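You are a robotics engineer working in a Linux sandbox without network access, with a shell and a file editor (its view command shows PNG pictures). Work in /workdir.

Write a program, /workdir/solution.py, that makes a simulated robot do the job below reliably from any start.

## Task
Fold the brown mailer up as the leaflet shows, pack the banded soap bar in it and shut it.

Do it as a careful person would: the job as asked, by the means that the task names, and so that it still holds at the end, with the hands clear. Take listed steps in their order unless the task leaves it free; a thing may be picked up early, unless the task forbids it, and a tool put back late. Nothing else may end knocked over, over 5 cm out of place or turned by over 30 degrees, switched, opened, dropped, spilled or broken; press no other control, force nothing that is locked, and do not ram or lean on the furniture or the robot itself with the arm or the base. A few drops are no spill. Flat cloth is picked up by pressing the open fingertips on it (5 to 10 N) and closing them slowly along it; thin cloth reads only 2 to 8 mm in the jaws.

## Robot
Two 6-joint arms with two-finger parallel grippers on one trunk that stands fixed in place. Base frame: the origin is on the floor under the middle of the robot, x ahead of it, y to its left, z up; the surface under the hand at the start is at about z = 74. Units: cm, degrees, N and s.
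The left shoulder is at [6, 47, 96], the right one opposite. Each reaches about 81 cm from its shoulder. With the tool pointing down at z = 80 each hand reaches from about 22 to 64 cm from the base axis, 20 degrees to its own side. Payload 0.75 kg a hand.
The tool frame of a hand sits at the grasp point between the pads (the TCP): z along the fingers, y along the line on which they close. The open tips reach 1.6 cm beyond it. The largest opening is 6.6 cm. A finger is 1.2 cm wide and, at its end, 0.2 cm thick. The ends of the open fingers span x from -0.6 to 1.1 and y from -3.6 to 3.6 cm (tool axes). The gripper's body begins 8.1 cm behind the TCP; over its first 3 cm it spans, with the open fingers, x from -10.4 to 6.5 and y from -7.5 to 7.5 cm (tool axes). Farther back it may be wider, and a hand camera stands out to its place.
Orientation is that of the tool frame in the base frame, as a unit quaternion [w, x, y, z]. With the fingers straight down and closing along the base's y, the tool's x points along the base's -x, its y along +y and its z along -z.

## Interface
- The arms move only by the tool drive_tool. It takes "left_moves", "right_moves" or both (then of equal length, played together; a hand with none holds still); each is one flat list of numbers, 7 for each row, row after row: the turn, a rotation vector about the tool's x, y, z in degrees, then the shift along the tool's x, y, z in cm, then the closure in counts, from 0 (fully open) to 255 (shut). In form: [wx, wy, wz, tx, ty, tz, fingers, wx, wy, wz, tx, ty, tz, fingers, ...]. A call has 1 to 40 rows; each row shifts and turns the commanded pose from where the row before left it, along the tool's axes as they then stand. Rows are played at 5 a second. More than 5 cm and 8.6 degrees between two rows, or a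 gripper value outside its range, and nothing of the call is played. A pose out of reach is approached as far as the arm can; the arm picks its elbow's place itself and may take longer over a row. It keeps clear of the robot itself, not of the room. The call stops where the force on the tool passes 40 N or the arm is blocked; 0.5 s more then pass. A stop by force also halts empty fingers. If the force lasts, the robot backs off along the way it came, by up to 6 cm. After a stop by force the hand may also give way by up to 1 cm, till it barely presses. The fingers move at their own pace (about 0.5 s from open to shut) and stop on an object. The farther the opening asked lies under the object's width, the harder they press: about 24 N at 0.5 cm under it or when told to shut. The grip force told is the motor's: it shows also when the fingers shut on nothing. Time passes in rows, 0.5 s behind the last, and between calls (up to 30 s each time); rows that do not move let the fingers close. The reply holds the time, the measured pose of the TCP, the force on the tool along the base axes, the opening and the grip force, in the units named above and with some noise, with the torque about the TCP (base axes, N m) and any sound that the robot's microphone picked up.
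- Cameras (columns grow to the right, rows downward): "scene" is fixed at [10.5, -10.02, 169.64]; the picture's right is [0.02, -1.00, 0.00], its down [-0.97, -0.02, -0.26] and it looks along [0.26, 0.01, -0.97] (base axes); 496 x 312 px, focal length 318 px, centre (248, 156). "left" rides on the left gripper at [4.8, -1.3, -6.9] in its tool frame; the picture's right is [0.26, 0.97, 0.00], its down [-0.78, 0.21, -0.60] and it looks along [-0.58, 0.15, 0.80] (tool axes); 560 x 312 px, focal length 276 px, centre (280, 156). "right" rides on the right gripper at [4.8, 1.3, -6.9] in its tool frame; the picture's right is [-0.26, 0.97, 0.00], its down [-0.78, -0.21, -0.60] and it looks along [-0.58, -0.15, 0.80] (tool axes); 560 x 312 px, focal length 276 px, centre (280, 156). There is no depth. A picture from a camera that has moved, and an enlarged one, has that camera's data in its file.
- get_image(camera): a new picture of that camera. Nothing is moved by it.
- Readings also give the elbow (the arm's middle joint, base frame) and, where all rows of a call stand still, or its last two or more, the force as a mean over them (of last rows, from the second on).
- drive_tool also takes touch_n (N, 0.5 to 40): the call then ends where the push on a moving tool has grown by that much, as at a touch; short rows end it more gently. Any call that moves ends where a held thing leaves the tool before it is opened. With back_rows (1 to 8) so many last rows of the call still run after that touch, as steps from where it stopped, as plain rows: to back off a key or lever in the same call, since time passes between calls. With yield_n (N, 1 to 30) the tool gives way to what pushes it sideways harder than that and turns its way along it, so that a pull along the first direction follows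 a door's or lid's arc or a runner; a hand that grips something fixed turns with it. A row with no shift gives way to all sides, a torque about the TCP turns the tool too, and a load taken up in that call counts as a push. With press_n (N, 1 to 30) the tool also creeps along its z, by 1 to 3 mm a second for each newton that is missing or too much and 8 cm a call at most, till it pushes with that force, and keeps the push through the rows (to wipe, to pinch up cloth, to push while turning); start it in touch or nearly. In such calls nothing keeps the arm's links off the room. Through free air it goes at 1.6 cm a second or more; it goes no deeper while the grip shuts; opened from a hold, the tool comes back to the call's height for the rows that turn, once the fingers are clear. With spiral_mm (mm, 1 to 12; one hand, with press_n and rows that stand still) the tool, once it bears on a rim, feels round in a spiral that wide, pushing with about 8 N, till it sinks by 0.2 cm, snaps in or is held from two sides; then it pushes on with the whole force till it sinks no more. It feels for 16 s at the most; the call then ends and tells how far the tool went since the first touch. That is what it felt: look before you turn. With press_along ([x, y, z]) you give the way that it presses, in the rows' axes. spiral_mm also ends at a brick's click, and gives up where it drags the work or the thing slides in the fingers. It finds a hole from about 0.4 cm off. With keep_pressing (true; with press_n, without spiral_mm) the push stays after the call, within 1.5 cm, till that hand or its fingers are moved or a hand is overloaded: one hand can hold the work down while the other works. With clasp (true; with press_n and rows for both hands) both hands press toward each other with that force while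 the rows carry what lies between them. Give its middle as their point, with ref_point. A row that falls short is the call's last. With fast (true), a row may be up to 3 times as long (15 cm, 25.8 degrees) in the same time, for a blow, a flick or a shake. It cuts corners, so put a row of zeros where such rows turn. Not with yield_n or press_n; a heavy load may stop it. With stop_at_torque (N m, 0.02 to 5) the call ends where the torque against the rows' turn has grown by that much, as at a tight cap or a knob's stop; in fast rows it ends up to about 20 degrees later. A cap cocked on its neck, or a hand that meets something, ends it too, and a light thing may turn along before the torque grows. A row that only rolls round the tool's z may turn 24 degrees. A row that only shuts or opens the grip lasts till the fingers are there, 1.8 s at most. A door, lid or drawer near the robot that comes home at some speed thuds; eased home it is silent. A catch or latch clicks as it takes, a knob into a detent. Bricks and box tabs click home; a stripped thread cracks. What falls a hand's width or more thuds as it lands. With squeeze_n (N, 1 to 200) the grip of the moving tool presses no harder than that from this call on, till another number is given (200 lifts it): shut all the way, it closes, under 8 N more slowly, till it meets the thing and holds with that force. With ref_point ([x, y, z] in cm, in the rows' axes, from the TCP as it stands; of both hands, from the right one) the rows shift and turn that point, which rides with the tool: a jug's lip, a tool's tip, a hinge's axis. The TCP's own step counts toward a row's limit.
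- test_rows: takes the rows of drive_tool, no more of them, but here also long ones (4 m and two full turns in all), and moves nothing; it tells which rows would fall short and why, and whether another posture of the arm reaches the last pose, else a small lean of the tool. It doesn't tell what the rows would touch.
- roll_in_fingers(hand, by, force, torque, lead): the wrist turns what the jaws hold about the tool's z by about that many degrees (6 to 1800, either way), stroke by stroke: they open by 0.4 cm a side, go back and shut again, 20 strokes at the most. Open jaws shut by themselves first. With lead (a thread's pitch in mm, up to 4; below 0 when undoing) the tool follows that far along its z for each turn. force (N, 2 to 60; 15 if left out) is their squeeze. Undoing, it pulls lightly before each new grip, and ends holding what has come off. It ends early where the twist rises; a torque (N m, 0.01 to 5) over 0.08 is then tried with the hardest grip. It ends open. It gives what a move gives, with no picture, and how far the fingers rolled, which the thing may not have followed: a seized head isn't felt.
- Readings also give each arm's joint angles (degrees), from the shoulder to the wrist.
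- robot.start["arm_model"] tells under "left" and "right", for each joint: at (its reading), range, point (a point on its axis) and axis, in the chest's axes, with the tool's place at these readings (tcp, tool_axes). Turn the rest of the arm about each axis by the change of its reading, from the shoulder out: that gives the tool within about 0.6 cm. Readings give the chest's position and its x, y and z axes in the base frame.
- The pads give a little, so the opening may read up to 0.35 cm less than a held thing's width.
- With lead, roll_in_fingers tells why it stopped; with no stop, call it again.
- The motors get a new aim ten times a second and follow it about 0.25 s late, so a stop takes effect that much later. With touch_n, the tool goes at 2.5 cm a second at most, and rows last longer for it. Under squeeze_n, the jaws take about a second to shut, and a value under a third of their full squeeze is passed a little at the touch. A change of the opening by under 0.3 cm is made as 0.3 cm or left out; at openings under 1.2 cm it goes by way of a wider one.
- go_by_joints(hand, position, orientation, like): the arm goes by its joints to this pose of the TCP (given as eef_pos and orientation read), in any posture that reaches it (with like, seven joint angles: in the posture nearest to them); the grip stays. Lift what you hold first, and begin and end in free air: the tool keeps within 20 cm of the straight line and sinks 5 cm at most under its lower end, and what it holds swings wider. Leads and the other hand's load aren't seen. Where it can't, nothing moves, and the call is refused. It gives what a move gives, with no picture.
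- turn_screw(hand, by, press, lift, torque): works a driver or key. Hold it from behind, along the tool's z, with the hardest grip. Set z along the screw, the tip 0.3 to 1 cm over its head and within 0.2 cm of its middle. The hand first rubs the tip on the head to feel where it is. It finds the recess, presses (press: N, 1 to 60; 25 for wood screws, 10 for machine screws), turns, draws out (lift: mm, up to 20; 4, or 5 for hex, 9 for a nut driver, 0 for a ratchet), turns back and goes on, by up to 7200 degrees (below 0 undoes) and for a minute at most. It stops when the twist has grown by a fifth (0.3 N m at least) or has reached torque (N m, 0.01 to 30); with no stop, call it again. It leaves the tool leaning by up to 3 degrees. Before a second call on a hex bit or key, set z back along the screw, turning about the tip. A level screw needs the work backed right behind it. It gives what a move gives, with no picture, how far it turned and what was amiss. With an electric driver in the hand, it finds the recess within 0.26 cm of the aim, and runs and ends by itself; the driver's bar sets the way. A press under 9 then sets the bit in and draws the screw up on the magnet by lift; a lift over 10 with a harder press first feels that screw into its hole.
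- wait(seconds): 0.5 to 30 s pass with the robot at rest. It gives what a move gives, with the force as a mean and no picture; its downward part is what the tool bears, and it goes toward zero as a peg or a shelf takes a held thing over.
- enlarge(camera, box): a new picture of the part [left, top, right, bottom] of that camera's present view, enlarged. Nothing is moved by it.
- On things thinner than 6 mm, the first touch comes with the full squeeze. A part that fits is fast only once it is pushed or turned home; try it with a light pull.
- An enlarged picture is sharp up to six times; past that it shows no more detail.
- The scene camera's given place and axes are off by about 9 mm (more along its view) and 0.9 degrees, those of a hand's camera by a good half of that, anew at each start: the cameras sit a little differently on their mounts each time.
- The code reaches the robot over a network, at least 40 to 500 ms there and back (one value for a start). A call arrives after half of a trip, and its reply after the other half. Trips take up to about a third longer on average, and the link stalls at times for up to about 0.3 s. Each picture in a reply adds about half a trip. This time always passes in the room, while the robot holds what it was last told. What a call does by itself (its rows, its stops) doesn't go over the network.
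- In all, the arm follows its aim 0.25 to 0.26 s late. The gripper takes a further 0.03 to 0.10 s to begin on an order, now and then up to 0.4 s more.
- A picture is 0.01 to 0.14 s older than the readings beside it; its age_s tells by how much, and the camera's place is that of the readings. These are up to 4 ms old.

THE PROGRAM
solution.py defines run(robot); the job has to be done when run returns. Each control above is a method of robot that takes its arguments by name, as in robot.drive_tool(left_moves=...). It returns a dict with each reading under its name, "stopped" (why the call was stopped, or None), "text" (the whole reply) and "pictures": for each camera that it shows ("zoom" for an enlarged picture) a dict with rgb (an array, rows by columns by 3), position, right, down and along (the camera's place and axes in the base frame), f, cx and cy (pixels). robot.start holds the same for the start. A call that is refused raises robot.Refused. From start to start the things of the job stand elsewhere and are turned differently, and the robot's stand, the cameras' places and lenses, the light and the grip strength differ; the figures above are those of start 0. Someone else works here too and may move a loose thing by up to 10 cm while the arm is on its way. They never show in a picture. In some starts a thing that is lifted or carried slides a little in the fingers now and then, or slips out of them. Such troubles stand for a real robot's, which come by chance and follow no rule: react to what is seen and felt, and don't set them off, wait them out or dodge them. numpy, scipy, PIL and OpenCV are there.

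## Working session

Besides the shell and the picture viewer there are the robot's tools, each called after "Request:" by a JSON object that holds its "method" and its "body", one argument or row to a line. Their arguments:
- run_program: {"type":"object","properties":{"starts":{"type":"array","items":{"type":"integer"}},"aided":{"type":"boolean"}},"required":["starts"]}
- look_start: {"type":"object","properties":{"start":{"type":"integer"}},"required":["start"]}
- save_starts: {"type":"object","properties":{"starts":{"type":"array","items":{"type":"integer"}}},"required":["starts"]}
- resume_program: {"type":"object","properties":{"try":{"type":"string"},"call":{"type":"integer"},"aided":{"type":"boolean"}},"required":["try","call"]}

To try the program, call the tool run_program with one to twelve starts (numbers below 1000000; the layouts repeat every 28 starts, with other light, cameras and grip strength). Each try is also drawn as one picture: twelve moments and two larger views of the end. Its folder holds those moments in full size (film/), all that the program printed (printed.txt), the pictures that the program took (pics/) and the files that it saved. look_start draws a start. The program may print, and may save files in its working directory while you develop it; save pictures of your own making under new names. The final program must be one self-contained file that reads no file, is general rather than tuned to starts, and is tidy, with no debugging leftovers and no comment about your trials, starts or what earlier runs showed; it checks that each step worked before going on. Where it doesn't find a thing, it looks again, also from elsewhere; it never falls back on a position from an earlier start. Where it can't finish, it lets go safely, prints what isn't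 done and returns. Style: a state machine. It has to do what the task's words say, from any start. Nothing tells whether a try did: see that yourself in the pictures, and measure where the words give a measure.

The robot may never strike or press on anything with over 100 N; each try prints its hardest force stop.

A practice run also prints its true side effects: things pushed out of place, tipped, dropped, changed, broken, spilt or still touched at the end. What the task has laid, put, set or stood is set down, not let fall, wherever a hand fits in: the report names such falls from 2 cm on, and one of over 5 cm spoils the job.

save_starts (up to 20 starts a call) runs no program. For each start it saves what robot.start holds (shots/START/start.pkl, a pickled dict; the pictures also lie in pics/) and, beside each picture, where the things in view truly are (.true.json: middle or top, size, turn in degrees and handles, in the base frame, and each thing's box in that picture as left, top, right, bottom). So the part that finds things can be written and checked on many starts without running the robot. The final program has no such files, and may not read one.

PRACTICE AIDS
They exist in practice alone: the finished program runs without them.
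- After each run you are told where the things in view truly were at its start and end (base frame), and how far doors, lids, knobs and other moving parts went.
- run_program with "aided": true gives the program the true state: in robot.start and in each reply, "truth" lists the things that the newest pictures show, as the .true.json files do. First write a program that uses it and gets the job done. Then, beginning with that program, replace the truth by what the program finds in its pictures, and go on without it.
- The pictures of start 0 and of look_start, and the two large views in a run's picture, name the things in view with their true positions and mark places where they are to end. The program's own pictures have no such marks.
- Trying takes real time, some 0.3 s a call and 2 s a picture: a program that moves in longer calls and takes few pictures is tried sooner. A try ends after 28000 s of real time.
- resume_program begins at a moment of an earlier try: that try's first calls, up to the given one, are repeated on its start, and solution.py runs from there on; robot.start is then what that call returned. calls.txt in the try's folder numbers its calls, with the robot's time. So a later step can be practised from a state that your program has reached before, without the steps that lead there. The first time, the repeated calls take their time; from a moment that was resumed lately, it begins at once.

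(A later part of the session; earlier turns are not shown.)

Request:
{"method": "run_program", "body": {
  "starts": [12,14,25,26,11,24,0],
  "aided": true
}}

```text
start 12: the program ran to its end; ended at 207 s after 118 calls; force stops 0; side effects: none; picture: runs/108_start12/film.png
truly, at the start (base frame, cm): brown mailer middle [32.5, 1.7, 74.1], turned -110.0 degrees; banded soap bar middle [37.0, -28.6, 75.5], turned 2.0 degrees; brown mailer inside top [32.8, 1.5, 74.3], turned -110.0 degrees; guest soap middle [44.8, -37.0, 76.7], turned -93.0 degrees; guest soap middle [38.8, -37.0, 76.7], turned -88.0 degrees; guest soap middle [32.8, -37.0, 76.7], turned -92.0 degrees; guest soap middle [26.8, -37.0, 76.7], turned -87.0 degrees; brown mailer right lid wing middle [43.9, -12.8, 74.1], turned to 0.0 degrees (shut 90.0, open 0.0); brown mailer left outer wall middle [36.4, 12.6, 74.1], turned to -0.0 degrees (shut 90.0, open 0.0); brown mailer back wall middle [39.9, -1.0, 74.1], turned to -0.0 degrees (shut 90.0, open 0.0); brown mailer left back ear middle [43.4, 9.1, 74.1], turned to 0.0 degrees (shut 90.0, open 0.0); brown mailer front wall middle [25.1, 4.4, 74.1], turned to 0.0 degrees (shut 90.0, open 0.0); brown mailer left wall top middle [37.5, 15.5, 74.1], turned to -0.0 degrees (shut 90.0, open 0.0); brown mailer left front ear middle [28.8, 14.4, 74.1], turned to -0.0 degrees (shut 90.0, open 0.0); brown mailer right back ear middle [36.1, -11.1, 74.1], turned to 0.0 degrees (shut 90.0, open 0.0); brown mailer left inner wall middle [38.5, 18.3, 74.1], turned to -0.0 degrees (shut 90.0, open 0.0)
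truly, at the end (base frame, cm): brown mailer middle [35.8, 1.2, 74.2], turned -82.0 degrees; banded soap bar middle [37.0, -28.6, 75.5], turned 2.0 degrees; brown mailer inside top [36.2, 1.2, 74.3], turned -82.0 degrees; brown mailer left front ear middle [27.1, 10.8, 75.6], turned to 0.0 degrees (shut 90.0, open 0.0); brown mailer right front ear middle [30.0, -10.4, 75.6], turned to 0.0 degrees (shut 90.0, open 0.0); brown mailer left inner wall middle [33.5, 18.7, 74.2], turned to -0.0 degrees (shut 90.0, open 0.0); brown mailer left wall top middle [33.9, 15.7, 74.2], turned to 0.1 degrees (shut 90.0, open 0.0); brown mailer left outer wall middle [34.3, 12.7, 74.2], turned to 0.1 degrees (shut 90.0, open 0.0); brown mailer right inner wall middle [38.1, -16.4, 74.2], turned to 0.0 degrees (shut 90.0, open 0.0); brown mailer right wall top middle [37.8, -13.4, 74.2], turned to 0.0 degrees (shut 90.0, open 0.0); brown mailer right outer wall middle [37.3, -10.3, 74.2], turned to 0.1 degrees (shut 90.0, open 0.0); guest soap middle [26.8, -37.0, 76.7], turned -87.0 degrees; brown mailer left back ear middle [42.1, 12.8, 74.2], turned to 0.0 degrees (shut 90.0, open 0.0); guest soap middle [32.8, -37.0, 76.7], turned -92.0 degrees; brown mailer front wall middle [28.5, 0.2, 75.6], turned to 33.3 degrees (shut 90.0, open 0.0); guest soap middle [38.8, -37.0, 76.7], turned -88.0 degrees
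truly, parts that move: brown mailer right lid wing turns from 90 (shut) to 0 (open) degrees: 0 at the start, 0 to 0 on the way, 0 at the end; brown mailer left outer wall turns from 90 (shut) to 0 (open) degrees: -0 at the start, -0 to 0.1 on the way, 0.1 at the end; brown mailer back wall turns from 90 (shut) to 0 (open) degrees: -0 at the start, -0 to -0 on the way, 0 at the end; brown mailer left back ear turns from 90 (shut) to 0 (open) degrees: 0 at the start, 0 to 0 on the way, 0 at the end; brown mailer front wall turns from 90 (shut) to 0 (open) degrees: 0 at the start, 0 to 69.6 on the way, 33.3 at the end; brown mailer left wall top turns from 90 (shut) to 0 (open) degrees: -0 at the start, -0 to 0.1 on the way, 0.1 at the end; brown mailer left front ear turns from 90 (shut) to 0 (open) degrees: -0 at the start, -0 to -0 on the way, 0 at the end; brown mailer right back ear turns from 90 (shut) to 0 (open) degrees: 0 at the start, 0 to 0.1 on the way, 0.1 at the end
   sizes [0.08 0.29 0.45 0.4  0.29 0.96 0.32 0.28 0.1  0.08 0.14 0.05 0.07 0.25 0.03 0.08 0.13 0.08 0.04 0.09 0.19]
   sizes [0.09 0.27 0.51 0.2  0.2  0.39 0.4  0.1  0.06 0.14 0.04 0.07 0.25 0.03 0.08 0.13 0.08 0.04 0.09 0.19]
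   sizes [0.12 0.27 0.15 0.17 0.38 0.37 0.14 0.08 0.15 0.05 0.07 0.25 0.03 0.08 0.13 0.08 0.04 0.09 0.19]

start 14: the program ran to its end; ended at 269 s after 124 calls; force stops 0; side effects: none; picture: runs/108_start14/film.png
truly, at the start (base frame, cm): brown mailer middle [29.1, -5.3, 74.1], turned -105.0 degrees; banded soap bar middle [37.7, -26.8, 75.5], turned 29.0 degrees; brown mailer inside top [29.4, -5.4, 74.3], turned -105.0 degrees; guest soap middle [38.8, -37.0, 76.7], turned -88.0 degrees; guest soap middle [32.8, -37.0, 76.7], turned -92.0 degrees; guest soap middle [44.8, -37.0, 76.7], turned -93.0 degrees; guest soap middle [26.8, -37.0, 76.7], turned -87.0 degrees; brown mailer left outer wall middle [32.0, 6.0, 74.1], turned to -0.0 degrees (shut 90.0, open 0.0); brown mailer left front ear middle [24.3, 7.1, 74.1], turned to -0.0 degrees (shut 90.0, open 0.0); brown mailer front wall middle [21.4, -3.3, 74.1], turned to 0.0 degrees (shut 90.0, open 0.0); brown mailer left wall top middle [32.8, 8.9, 74.1], turned to -0.0 degrees (shut 90.0, open 0.0); brown mailer left back ear middle [39.3, 3.2, 74.1], turned to 0.0 degrees (shut 90.0, open 0.0); brown mailer back wall middle [36.7, -7.3, 74.1], turned to -0.0 degrees (shut 90.0, open 0.0); brown mailer left inner wall middle [33.5, 11.8, 74.1], turned to -0.0 degrees (shut 90.0, open 0.0); washcloth middle [34.1, -57.7, 76.0], its own corners [[35.4, -57.5, 74.5], [42.8, -65.9, 74.5], [22.0, -57.0, 74.5], [34.5, -43.8, 74.6]], 40% lying open; brown mailer right front ear middle [18.8, -13.7, 74.1], turned to -0.0 degrees (shut 90.0, open 0.0)
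truly, at the end (base frame, cm): brown mailer middle [35.5, 1.2, 74.2], turned -83.0 degrees; banded soap bar middle [37.7, -26.8, 75.5], turned 29.0 degrees; brown mailer inside top [35.9, 1.3, 74.3], turned -83.0 degrees; brown mailer left front ear middle [26.9, 11.0, 75.7], turned to 0.0 degrees (shut 90.0, open 0.0); brown mailer right front ear middle [29.5, -10.3, 75.7], turned to 0.0 degrees (shut 90.0, open 0.0); brown mailer left inner wall middle [33.3, 18.8, 74.2], turned to 0.0 degrees (shut 90.0, open 0.0); brown mailer left wall top middle [33.7, 15.8, 74.2], turned to 0.1 degrees (shut 90.0, open 0.0); brown mailer left outer wall middle [34.1, 12.7, 74.2], turned to 0.1 degrees (shut 90.0, open 0.0); brown mailer right inner wall middle [37.6, -16.3, 74.2], turned to -0.0 degrees (shut 90.0, open 0.0); brown mailer right wall top middle [37.2, -13.4, 74.2], turned to -0.0 degrees (shut 90.0, open 0.0); brown mailer right outer wall middle [36.9, -10.3, 74.2], turned to 0.1 degrees (shut 90.0, open 0.0); guest soap middle [26.8, -37.0, 76.7], turned -87.0 degrees; guest soap middle [32.8, -37.0, 76.7], turned -92.0 degrees; brown mailer left back ear middle [41.9, 12.8, 74.2], turned to 0.0 degrees (shut 90.0, open 0.0); brown mailer front wall middle [28.1, 0.3, 75.7], turned to 35.4 degrees (shut 90.0, open 0.0); guest soap middle [38.8, -37.0, 76.7], turned -88.0 degrees
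truly, parts that move: brown mailer left outer wall turns from 90 (shut) to 0 (open) degrees: -0 at the start, -0 to 0.1 on the way, 0.1 at the end; brown mailer left front ear turns from 90 (shut) to 0 (open) degrees: -0 at the start, -0 to -0 on the way, 0 at the end; brown mailer front wall turns from 90 (shut) to 0 (open) degrees: 0 at the start, 0 to 71.9 on the way, 35.4 at the end; brown mailer left wall top turns from 90 (shut) to 0 (open) degrees: -0 at the start, -0 to 0.1 on the way, 0.1 at the end; brown mailer left back ear turns from 90 (shut) to 0 (open) degrees: 0 at the start, 0 to 0 on the way, 0 at the end; brown mailer back wall turns from 90 (shut) to 0 (open) degrees: -0 at the start, -0 to -0 on the way, 0 at the end; brown mailer left inner wall turns from 90 (shut) to 0 (open) degrees: -0 at the start, -0 to -0 on the way, 0 at the end; brown mailer right front ear turns from 90 (shut) to 0 (open) degrees: -0 at the start, -0 to -0 on the way, 0 at the end
   sizes [0.05 0.09 0.07 0.04 0.06 0.02 0.1  0.06 0.1  0.07 0.13 0.04 0.06 0.06 0.06 0.07 0.07 0.1  0.1  0.11 0.07]

start 25: the program ran to its end; ended at 191 s after 99 calls; force stops 0; side effects: none; picture: runs/108_start25/film.png
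truly, at the start (base frame, cm): brown mailer middle [35.0, 3.0, 74.1], turned -79.0 degrees; banded soap bar middle [28.9, -26.1, 75.5], turned -29.0 degrees; brown mailer inside top [35.4, 3.0, 74.3], turned -79.0 degrees; brown mailer left outer wall middle [32.9, 14.4, 74.1], turned to -0.0 degrees (shut 90.0, open 0.0); brown mailer left wall top middle [32.3, 17.4, 74.1], turned to -0.0 degrees (shut 90.0, open 0.0); brown mailer left front ear middle [25.4, 12.0, 74.1], turned to -0.0 degrees (shut 90.0, open 0.0); brown mailer left back ear middle [40.6, 15.0, 74.1], turned to 0.0 degrees (shut 90.0, open 0.0); brown mailer left inner wall middle [31.7, 20.3, 74.1], turned to -0.0 degrees (shut 90.0, open 0.0); brown mailer front wall middle [27.3, 1.5, 74.1], turned to 0.0 degrees (shut 90.0, open 0.0); brown mailer back wall middle [42.8, 4.4, 74.1], turned to -0.0 degrees (shut 90.0, open 0.0); brown mailer left lid wing middle [48.6, 15.4, 74.1], turned to 0.0 degrees (shut 90.0, open 0.0); brown mailer lid middle [50.4, 5.9, 74.1], turned to -0.0 degrees (shut 90.0, open 0.0); brown mailer right outer wall middle [37.2, -8.4, 74.1], turned to -0.0 degrees (shut 90.0, open 0.0); brown mailer right front ear middle [29.4, -9.0, 74.1], turned to -0.0 degrees (shut 90.0, open 0.0); brown mailer right back ear middle [44.7, -6.1, 74.1], turned to 0.0 degrees (shut 90.0, open 0.0); brown mailer right wall top middle [37.8, -11.5, 74.1], turned to -0.0 degrees (shut 90.0, open 0.0)
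truly, at the end (base frame, cm): brown mailer middle [35.6, 0.7, 74.2], turned -80.0 degrees; banded soap bar middle [28.9, -26.1, 75.5], turned -29.0 degrees; brown mailer inside top [36.0, 0.8, 74.3], turned -80.0 degrees; brown mailer left inner wall middle [32.6, 18.1, 74.2], turned to 0.0 degrees (shut 90.0, open 0.0); brown mailer right front ear middle [29.9, -11.2, 75.0], turned to 0.0 degrees (shut 90.0, open 0.0); brown mailer left wall top middle [33.1, 15.2, 74.2], turned to 0.1 degrees (shut 90.0, open 0.0); brown mailer left front ear middle [26.3, 10.0, 75.0], turned to 0.0 degrees (shut 90.0, open 0.0); brown mailer left outer wall middle [33.6, 12.1, 74.2], turned to 0.1 degrees (shut 90.0, open 0.0); brown mailer right inner wall middle [38.6, -16.7, 74.2], turned to -0.0 degrees (shut 90.0, open 0.0); brown mailer right wall top middle [38.1, -13.8, 74.2], turned to 0.0 degrees (shut 90.0, open 0.0); guest soap middle [26.8, -37.0, 76.7], turned -87.0 degrees; brown mailer right outer wall middle [37.6, -10.7, 74.2], turned to 0.1 degrees (shut 90.0, open 0.0); guest soap middle [32.8, -37.0, 76.7], turned -92.0 degrees; brown mailer left back ear middle [41.4, 12.6, 74.2], turned to 0.0 degrees (shut 90.0, open 0.0); guest soap middle [38.8, -37.0, 76.7], turned -88.0 degrees; brown mailer front wall middle [28.0, -0.6, 75.0], turned to 18.2 degrees (shut 90.0, open 0.0)
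truly, parts that move: brown mailer left outer wall turns from 90 (shut) to 0 (open) degrees: -0 at the start, -0 to 0.1 on the way, 0.1 at the end; brown mailer left wall top turns from 90 (shut) to 0 (open) degrees: -0 at the start, -0 to 0.1 on the way, 0.1 at the end; brown mailer left front ear turns from 90 (shut) to 0 (open) degrees: -0 at the start, -0 to -0 on the way, 0 at the end; brown mailer left back ear turns from 90 (shut) to 0 (open) degrees: 0 at the start, 0 to 0.1 on the way, 0 at the end; brown mailer left inner wall turns from 90 (shut) to 0 (open) degrees: -0 at the start, -0 to -0 on the way, 0 at the end; brown mailer front wall turns from 90 (shut) to 0 (open) degrees: 0 at the start, 0 to 44.3 on the way, 18.2 at the end; brown mailer back wall turns from 90 (shut) to 0 (open) degrees: -0 at the start, -0 to -0 on the way, 0 at the end; brown mailer left lid wing turns from 90 (shut) to 0 (open) degrees: 0 at the start, 0 to 0 on the way, 0 at the end
   sizes [0.21 0.07 0.1  0.15 0.12 1.53 0.13 0.17 0.11 0.07 0.09 0.18 0.25 0.18 0.52 1.66 0.06 0.09 0.15 0.11]
   sizes [0.2  0.07 0.1  0.15 0.12 1.53 0.13 0.17 0.11 0.07 0.06 0.18 0.21 0.14 0.56 0.06 0.06 0.13 0.15]
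   sizes [0.16 0.06 0.04 0.18 0.06 0.13 0.18 0.11 0.04 0.06 0.18 0.21 0.14 0.56 0.06 0.06 0.13 0.15]
   sizes [0.15 0.06 0.04 0.18 0.06 0.13 0.18 0.11 0.04 0.05 0.16 0.09 0.08 0.11 0.09 0.15 0.13]

start 26: the program ran to its end; ended at 240 s after 137 calls; force stops 0; side effects: none; picture: runs/108_start26/film.png
truly, at the start (base frame, cm): brown mailer middle [40.0, 1.1, 74.1], turned -122.0 degrees; banded soap bar middle [35.3, -25.8, 75.5], turned 11.0 degrees; brown mailer inside top [40.3, 0.9, 74.3], turned -122.0 degrees; brown mailer front wall middle [33.3, 5.4, 74.1], turned to 0.0 degrees (shut 90.0, open 0.0); brown mailer left front ear middle [39.2, 14.4, 74.1], turned to -0.0 degrees (shut 90.0, open 0.0); brown mailer left outer wall middle [46.2, 10.9, 74.1], turned to -0.0 degrees (shut 90.0, open 0.0); brown mailer right front ear middle [27.7, -3.7, 74.1], turned to -0.0 degrees (shut 90.0, open 0.0); brown mailer left wall top middle [47.9, 13.5, 74.1], turned to -0.0 degrees (shut 90.0, open 0.0); brown mailer right outer wall middle [33.8, -8.6, 74.1], turned to -0.0 degrees (shut 90.0, open 0.0); brown mailer back wall middle [46.7, -3.1, 74.1], turned to -0.0 degrees (shut 90.0, open 0.0); brown mailer left inner wall middle [49.5, 16.1, 74.1], turned to -0.0 degrees (shut 90.0, open 0.0); brown mailer left back ear middle [52.3, 6.0, 74.1], turned to 0.0 degrees (shut 90.0, open 0.0); brown mailer right wall top middle [32.1, -11.2, 74.1], turned to -0.0 degrees (shut 90.0, open 0.0); brown mailer right inner wall middle [30.5, -13.8, 74.1], turned to -0.0 degrees (shut 90.0, open 0.0); brown mailer right back ear middle [40.8, -12.1, 74.1], turned to 0.0 degrees (shut 90.0, open 0.0); brown mailer lid middle [53.2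, -7.3, 74.1], turned to -0.0 degrees (shut 90.0, open 0.0)
truly, at the end (base frame, cm): brown mailer middle [35.7, 1.2, 74.2], turned -81.0 degrees; banded soap bar middle [35.3, -25.8, 75.5], turned 11.0 degrees; brown mailer inside top [36.1, 1.3, 74.3], turned -81.0 degrees; brown mailer left front ear middle [26.7, 10.7, 75.6], turned to 0.0 degrees (shut 90.0, open 0.0); brown mailer right front ear middle [30.2, -10.5, 75.6], turned to 0.0 degrees (shut 90.0, open 0.0); brown mailer left inner wall middle [32.8, 18.7, 74.2], turned to -0.0 degrees (shut 90.0, open 0.0); brown mailer left wall top middle [33.3, 15.7, 74.2], turned to 0.0 degrees (shut 90.0, open 0.0); brown mailer left outer wall middle [33.8, 12.7, 74.2], turned to 0.1 degrees (shut 90.0, open 0.0); brown mailer right inner wall middle [38.5, -16.2, 74.2], turned to 0.0 degrees (shut 90.0, open 0.0); brown mailer right wall top middle [38.0, -13.3, 74.2], turned to 0.1 degrees (shut 90.0, open 0.0); brown mailer right outer wall middle [37.5, -10.2, 74.2], turned to 0.1 degrees (shut 90.0, open 0.0); guest soap middle [32.8, -37.0, 76.7], turned -92.0 degrees; brown mailer left back ear middle [41.6, 13.1, 74.2], turned to 0.0 degrees (shut 90.0, open 0.0); brown mailer front wall middle [28.4, 0.1, 75.7], turned to 34.8 degrees (shut 90.0, open 0.0); guest soap middle [38.8, -37.0, 76.7], turned -88.0 degrees; brown mailer right back ear middle [45.0, -8.1, 74.2], turned to 0.1 degrees (shut 90.0, open 0.0)
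truly, parts that move: brown mailer front wall turns from 90 (shut) to 0 (open) degrees: 0 at the start, 0 to 71.6 on the way, 34.8 at the end; brown mailer left front ear turns from 90 (shut) to 0 (open) degrees: -0 at the start, -0 to -0 on the way, 0 at the end; brown mailer left outer wall turns from 90 (shut) to 0 (open) degrees: -0 at the start, -0 to 0.1 on the way, 0.1 at the end; brown mailer right front ear turns from 90 (shut) to 0 (open) degrees: -0 at the start, -0 to -0 on the way, 0 at the end; brown mailer left wall top turns from 90 (shut) to 0 (open) degrees: -0 at the start, -0 to -0 on the way, 0 at the end; brown mailer right outer wall turns from 90 (shut) to 0 (open) degrees: -0 at the start, -0 to 0.1 on the way, 0.1 at the end; brown mailer back wall turns from 90 (shut) to 0 (open) degrees: -0 at the start, -0 to -0 on the way, 0 at the end; brown mailer left inner wall turns from 90 (shut) to 0 (open) degrees: -0 at the start, -0 to -0 on the way, -0 at the end
   sizes [0.15 0.11 0.07 0.11 0.02 0.03 0.06 0.04 0.14 0.03 0.22 0.07 0.06 0.16 0.08 0.11 0.14 0.22 0.14]

start 11: the program ran to its end; ended at 256 s after 138 calls; force stops 0; side effects: none; picture: runs/108_start11/film.png
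truly, at the start (base frame, cm): brown mailer middle [35.5, -3.7, 74.1], turned -120.0 degrees; banded soap bar middle [39.2, -31.0, 75.5], turned 34.0 degrees; brown mailer inside top [35.8, -3.9, 74.3], turned -120.0 degrees; brown mailer left front ear middle [34.1, 9.4, 74.1], turned to -0.0 degrees (shut 90.0, open 0.0); brown mailer left outer wall middle [41.3, 6.3, 74.1], turned to -0.0 degrees (shut 90.0, open 0.0); brown mailer front wall middle [28.7, 0.2, 74.1], turned to 0.0 degrees (shut 90.0, open 0.0); brown mailer left wall top middle [42.8, 9.0, 74.1], turned to -0.0 degrees (shut 90.0, open 0.0); brown mailer left inner wall middle [44.3, 11.6, 74.1], turned to -0.0 degrees (shut 90.0, open 0.0); brown mailer left back ear middle [47.6, 1.7, 74.1], turned to 0.0 degrees (shut 90.0, open 0.0); brown mailer back wall middle [42.3, -7.7, 74.1], turned to -0.0 degrees (shut 90.0, open 0.0); brown mailer right front ear middle [23.4, -9.1, 74.1], turned to -0.0 degrees (shut 90.0, open 0.0); brown mailer right outer wall middle [29.7, -13.8, 74.1], turned to -0.0 degrees (shut 90.0, open 0.0); brown mailer right back ear middle [36.8, -16.9, 74.1], turned to 0.0 degrees (shut 90.0, open 0.0); brown mailer left lid wing middle [53.9, -3.2, 74.1], turned to 0.0 degrees (shut 90.0, open 0.0); brown mailer right inner wall middle [26.6, -19.0, 74.1], turned to -0.0 degrees (shut 90.0, open 0.0); brown mailer right wall top middle [28.1, -16.4, 74.1], turned to -0.0 degrees (shut 90.0, open 0.0)
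truly, at the end (base frame, cm): brown mailer middle [35.4, -2.3, 74.2], turned -81.0 degrees; banded soap bar middle [39.2, -31.0, 75.5], turned 34.0 degrees; brown mailer inside top [35.8, -2.2, 74.3], turned -81.0 degrees; brown mailer right front ear middle [29.9, -14.0, 75.7], turned to 0.0 degrees (shut 90.0, open 0.0); brown mailer left inner wall middle [32.8, 15.2, 74.2], turned to -0.0 degrees (shut 90.0, open 0.0); brown mailer left wall top middle [33.2, 12.2, 74.2], turned to 0.0 degrees (shut 90.0, open 0.0); brown mailer left front ear middle [26.7, 7.2, 75.7], turned to 0.0 degrees (shut 90.0, open 0.0); brown mailer right wall top middle [37.6, -16.8, 74.2], turned to 0.1 degrees (shut 90.0, open 0.0); brown mailer right inner wall middle [38.0, -19.8, 74.2], turned to 0.0 degrees (shut 90.0, open 0.0); brown mailer right outer wall middle [37.1, -13.8, 74.2], turned to 0.1 degrees (shut 90.0, open 0.0); brown mailer left outer wall middle [33.7, 9.2, 74.2], turned to 0.0 degrees (shut 90.0, open 0.0); brown mailer front wall middle [28.2, -3.4, 75.8], turned to 37.4 degrees (shut 90.0, open 0.0); brown mailer left back ear middle [41.5, 9.5, 74.2], turned to 0.1 degrees (shut 90.0, open 0.0); brown mailer right back ear middle [44.7, -11.8, 74.2], turned to 0.1 degrees (shut 90.0, open 0.0); guest soap middle [26.8, -42.0, 76.7], turned -87.0 degrees; guest soap middle [32.8, -42.0, 76.7], turned -92.0 degrees
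truly, parts that move: brown mailer left front ear turns from 90 (shut) to 0 (open) degrees: -0 at the start, -0 to -0 on the way, 0 at the end; brown mailer left outer wall turns from 90 (shut) to 0 (open) degrees: -0 at the start, -0 to -0 on the way, 0 at the end; brown mailer front wall turns from 90 (shut) to 0 (open) degrees: 0 at the start, 0 to 76.6 on the way, 37.4 at the end; brown mailer left wall top turns from 90 (shut) to 0 (open) degrees: -0 at the start, -0 to -0 on the way, 0 at the end; brown mailer left inner wall turns from 90 (shut) to 0 (open) degrees: -0 at the start, -0 to -0 on the way, -0 at the end; brown mailer left back ear turns from 90 (shut) to 0 (open) degrees: 0 at the start, 0 to 0.1 on the way, 0.1 at the end; brown mailer back wall turns from 90 (shut) to 0 (open) degrees: -0 at the start, -0 to 0.3 on the way, 0 at the end; brown mailer right front ear turns from 90 (shut) to 0 (open) degrees: -0 at the start, -0 to -0 on the way, 0 at the end
   sizes [0.05 0.07 0.05 0.04 0.05 0.04 0.18 0.28 0.05 0.13 0.12 0.05 0.06 0.21 0.08 0.04 0.03 0.06 0.03 0.06 0.09 0.12]

start 24: the program ran to its end; ended at 241 s after 138 calls; force stops 0; side effects: none; picture: runs/108_start24/film.png
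truly, at the start (base frame, cm): brown mailer middle [36.9, -1.4, 74.1], turned -116.0 degrees; banded soap bar middle [33.0, -32.5, 75.5], turned 0.0 degrees; brown mailer inside top [37.3, -1.6, 74.3], turned -116.0 degrees; brown mailer front wall middle [29.8, 2.0, 74.1], turned to 0.0 degrees (shut 90.0, open 0.0); brown mailer left front ear middle [34.6, 11.6, 74.1], turned to -0.0 degrees (shut 90.0, open 0.0); brown mailer left outer wall middle [41.9, 9.0, 74.1], turned to -0.0 degrees (shut 90.0, open 0.0); brown mailer left wall top middle [43.3, 11.8, 74.1], turned to -0.0 degrees (shut 90.0, open 0.0); brown mailer back wall middle [44.0, -4.8, 74.1], turned to -0.0 degrees (shut 90.0, open 0.0); brown mailer left back ear middle [48.5, 4.9, 74.1], turned to 0.0 degrees (shut 90.0, open 0.0); brown mailer left inner wall middle [44.6, 14.5, 74.1], turned to -0.0 degrees (shut 90.0, open 0.0); guest soap middle [32.8, -42.0, 76.7], turned -92.0 degrees; guest soap middle [38.8, -42.0, 76.7], turned -88.0 degrees; brown mailer right front ear middle [25.2, -7.7, 74.1], turned to -0.0 degrees (shut 90.0, open 0.0); guest soap middle [26.8, -42.0, 76.7], turned -87.0 degrees; brown mailer right outer wall middle [31.8, -11.8, 74.1], turned to -0.0 degrees (shut 90.0, open 0.0); guest soap middle [44.8, -42.0, 76.7], turned -93.0 degrees
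truly, at the end (base frame, cm): brown mailer middle [36.6, -2.0, 74.2], turned -82.0 degrees; banded soap bar middle [33.0, -32.5, 75.5], turned 0.0 degrees; brown mailer inside top [37.0, -1.9, 74.3], turned -82.0 degrees; brown mailer right front ear middle [30.8, -13.6, 75.7], turned to 0.0 degrees (shut 90.0, open 0.0); brown mailer left inner wall middle [34.2, 15.6, 74.2], turned to -0.0 degrees (shut 90.0, open 0.0); brown mailer left front ear middle [27.9, 7.7, 75.7], turned to 0.0 degrees (shut 90.0, open 0.0); brown mailer left wall top middle [34.6, 12.6, 74.2], turned to 0.1 degrees (shut 90.0, open 0.0); brown mailer right wall top middle [38.6, -16.5, 74.2], turned to 0.1 degrees (shut 90.0, open 0.0); brown mailer right inner wall middle [39.0, -19.5, 74.2], turned to -0.0 degrees (shut 90.0, open 0.0); brown mailer right outer wall middle [38.1, -13.5, 74.2], turned to 0.1 degrees (shut 90.0, open 0.0); brown mailer left outer wall middle [35.0, 9.5, 74.2], turned to 0.1 degrees (shut 90.0, open 0.0); brown mailer front wall middle [29.3, -3.0, 75.7], turned to 35.2 degrees (shut 90.0, open 0.0); brown mailer left back ear middle [42.8, 9.7, 74.2], turned to 0.0 degrees (shut 90.0, open 0.0); brown mailer right back ear middle [45.7, -11.5, 74.2], turned to 0.1 degrees (shut 90.0, open 0.0); guest soap middle [26.8, -42.0, 76.7], turned -87.0 degrees; guest soap middle [32.8, -42.0, 76.7], turned -92.0 degrees
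truly, parts that move: brown mailer front wall turns from 90 (shut) to 0 (open) degrees: 0 at the start, 0 to 72.8 on the way, 35.2 at the end; brown mailer left front ear turns from 90 (shut) to 0 (open) degrees: -0 at the start, -0 to -0 on the way, 0 at the end; brown mailer left outer wall turns from 90 (shut) to 0 (open) degrees: -0 at the start, -0 to 0.1 on the way, 0.1 at the end; brown mailer left wall top turns from 90 (shut) to 0 (open) degrees: -0 at the start, -0 to 0.1 on the way, 0.1 at the end; brown mailer back wall turns from 90 (shut) to 0 (open) degrees: -0 at the start, -0 to -0 on the way, 0 at the end; brown mailer left back ear turns from 90 (shut) to 0 (open) degrees: 0 at the start, 0 to 0 on the way, 0 at the end; brown mailer left inner wall turns from 90 (shut) to 0 (open) degrees: -0 at the start, -0 to -0 on the way, -0 at the end; brown mailer right front ear turns from 90 (shut) to 0 (open) degrees: -0 at the start, -0 to -0 on the way, 0 at the end
   sizes [0.08 0.07 0.05 0.08 0.05 0.05 0.09 0.09 0.06 0.05 0.1  0.11 0.05 0.18 0.05 0.1  0.12 0.03 0.14 0.02 0.21]

start 0: the program ran to its end; ended at 173 s after 103 calls; force stops 0; side effects: none; picture: runs/108_start0/film.png
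truly, at the start (base frame, cm): brown mailer middle [27.5, -4.1, 74.1], turned -88.0 degrees; banded soap bar middle [35.3, -28.0, 75.5], turned 21.0 degrees; brown mailer inside top [27.9, -4.0, 74.3], turned -88.0 degrees; brown mailer left back ear middle [34.9, 6.9, 74.1], turned to 0.0 degrees (shut 90.0, open 0.0); brown mailer back wall middle [35.4, -3.8, 74.1], turned to -0.0 degrees (shut 90.0, open 0.0); brown mailer left lid wing middle [42.9, 6.1, 74.1], turned to 0.0 degrees (shut 90.0, open 0.0); brown mailer left outer wall middle [27.2, 7.5, 74.1], turned to -0.0 degrees (shut 90.0, open 0.0); brown mailer lid middle [43.1, -3.6, 74.1], turned to -0.0 degrees (shut 90.0, open 0.0); guest soap middle [32.8, -37.0, 76.7], turned -92.0 degrees; brown mailer left wall top middle [27.1, 10.6, 74.1], turned to -0.0 degrees (shut 90.0, open 0.0); guest soap middle [38.8, -37.0, 76.7], turned -88.0 degrees; brown mailer left inner wall middle [27.0, 13.6, 74.1], turned to -0.0 degrees (shut 90.0, open 0.0); guest soap middle [26.8, -37.0, 76.7], turned -87.0 degrees; guest soap middle [44.8, -37.0, 76.7], turned -93.0 degrees; brown mailer left front ear middle [19.4, 6.5, 74.1], turned to -0.0 degrees (shut 90.0, open 0.0); brown mailer tuck flap middle [50.5, -3.4, 74.1], turned to -0.0 degrees (shut 90.0, open 0.0)
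truly, at the end (base frame, cm): brown mailer middle [34.7, 0.7, 74.1], turned -81.0 degrees; banded soap bar middle [35.3, -28.0, 75.5], turned 21.0 degrees; brown mailer inside top [35.0, 0.7, 74.3], turned -81.0 degrees; brown mailer left inner wall middle [31.9, 18.1, 74.2], turned to -0.0 degrees (shut 90.0, open 0.0); brown mailer left wall top middle [32.3, 15.2, 74.2], turned to -0.0 degrees (shut 90.0, open 0.0); brown mailer right front ear middle [28.9, -11.1, 75.1], turned to 0.0 degrees (shut 90.0, open 0.0); brown mailer left front ear middle [25.5, 10.1, 75.1], turned to 0.0 degrees (shut 90.0, open 0.0); brown mailer left outer wall middle [32.8, 12.1, 74.2], turned to 0.0 degrees (shut 90.0, open 0.0); brown mailer right inner wall middle [37.5, -16.8, 74.2], turned to -0.0 degrees (shut 90.0, open 0.0); brown mailer right wall top middle [37.0, -13.8, 74.2], turned to -0.0 degrees (shut 90.0, open 0.0); brown mailer right outer wall middle [36.5, -10.8, 74.2], turned to 0.0 degrees (shut 90.0, open 0.0); guest soap middle [26.8, -37.0, 76.7], turned -87.0 degrees; brown mailer left back ear middle [40.6, 12.5, 74.2], turned to 0.0 degrees (shut 90.0, open 0.0); guest soap middle [32.8, -37.0, 76.7], turned -92.0 degrees; brown mailer front wall middle [27.1, -0.6, 75.1], turned to 20.9 degrees (shut 90.0, open 0.0); guest soap middle [38.8, -37.0, 76.7], turned -88.0 degrees
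truly, parts that move: brown mailer left back ear turns from 90 (shut) to 0 (open) degrees: 0 at the start, 0 to 0 on the way, 0 at the end; brown mailer back wall turns from 90 (shut) to 0 (open) degrees: -0 at the start, -0 to -0 on the way, 0 at the end; brown mailer left lid wing turns from 90 (shut) to 0 (open) degrees: 0 at the start, 0 to 0 on the way, 0 at the end; brown mailer left outer wall turns from 90 (shut) to 0 (open) degrees: -0 at the start, -0 to -0 on the way, 0 at the end; brown mailer lid turns from 90 (shut) to 0 (open) degrees: -0 at the start, -0 to -0 on the way, -0 at the end; brown mailer left wall top turns from 90 (shut) to 0 (open) degrees: -0 at the start, -0 to -0 on the way, -0 at the end; brown mailer left inner wall turns from 90 (shut) to 0 (open) degrees: -0 at the start, -0 to -0 on the way, -0 at the end; brown mailer left front ear turns from 90 (shut) to 0 (open) degrees: -0 at the start, -0 to -0 on the way, 0 at the end
   sizes [0.11 0.08 0.06 0.07 0.15 0.08 0.22 0.1  0.08 0.1  0.04 0.03 0.08 0.06 0.1  0.12 0.07 0.07 0.08 0.2  0.35]
```

```bash
cd /workdir; cat > pry.sh <<'E'
for d in runs/$1_*; do echo -n "$(basename $d): "; grep -E "^\[|pried|^== [12] |^TROUBLE|^END" $d/out.txt | awk '/^== 2/{exit} /^TROUBLE|^END/{printf "\n   %s",substr($0,1,120)} /pried/{p=1; s=$0; sub(/.*pried /,"",s); sub(/\|.*/,"",s); gsub(/gap [0-9.]*/,"",s); printf "\n   %s",s; next} /^\[/{s=$0; sub(/.*s \[/,"[",s); sub(/\|.*/,"",s); sub(/fit [0-9.]*/,"",s); if(p){printf " %s-> %s",l,s; p=0}; l=s}'; echo; done | tr -s ' ' | cut -c1-200
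E
bash pry.sh 108
```

```text
108_start0: 
 r miss [0.5 0. 0.3] F [-9 5 5] l miss [-0. 0.4 0.2] F [ 7 0 22] [35.1 0.9 9.2] -> [35.1 1. 9.8] front=20 
108_start11: 
 r miss [-0.2 -0.1 -0. ] F [-17 -9 5] l miss [0.2 0.5 0.3] F [-3 9 24] [35.6 -2.6 6.1] -> [35.4 -2.3 5.7] front=15 
 r miss [ 2.8 -1.2 -0.2] F [ 0 7 -3] l miss [-0.2 0.4 0.4] F [10 -2 22] [35.5 -2.5 8.1] front=16 -> [35.3 -2.5 8.3] front=37 
108_start12: 
 r miss [ 4.1 -1.6 0.1] F [-3 -7 -2] l miss [0.1 0.3 0.6] F [10 -1 24] [35.5 1.3 6.8] -> [35.6 1.1 6.8] front=7 
 r miss [ 2.5 -0.9 -0.2] F [-2 4 -3] l miss [0.2 0.2 0.6] F [ 18 -10 22] [35.6 1.1 6.8] front=7 -> [35.8 0.9 6.9] front=33 
108_start14: 
 r miss [ 4.1 -1.4 0.5] F [ 3 6 -1] l miss [0.1 0.6 0.4] F [ 0 6 26] [35.8 1.5 6.5] -> [35.8 1.5 6.9] front=7 
 r miss [ 2.6 -0.8 -0.1] F [-6 -5 -3] l miss [0.2 0.4 0.4] F [ 17 -11 22] [35.8 1.5 6.9] front=7 -> [35.8 1.5 7. ] front=36 
108_start24: 
 r miss [ 4.2 -1.6 -0.3] F [ 3 6 -3] l miss [-0.3 0.4 0.2] F [ 3 4 20] [36. -2.3 7.3] -> [35.8 -2. 7.1] front=4 
 r miss [ 2.7 -0.9 -0.3] F [-3 2 -3] l miss [-0. 0.5 0.2] F [10 -3 23] [35.8 -2. 7.1] front=4 -> [35.9 -2.1 7.2] front=35 
108_start25: 
 r miss [0.2 0.1 0.1] F [-14 -8 2] l miss [0.2 0.4 0.3] F [ 6 -1 22] [35.6 1.5 9.3] -> [35.8 1.5 10.2] front=17 
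108_start26: 
 r miss [ 4. -1.5 0.2] F [1 2 0] l miss [-0.1 0.6 0.3] F [16 -7 22] [35.9 1.6 8.4] -> [36. 1.8 9. ] front=11 
 r miss [ 2.7 -1. -0.2] F [-7 -7 -4] l miss [0.1 0.4 0.3] F [ 7 -1 22] [36. 1.8 9. ] front=11 -> [36. 1.7 9.9] front=34 
```

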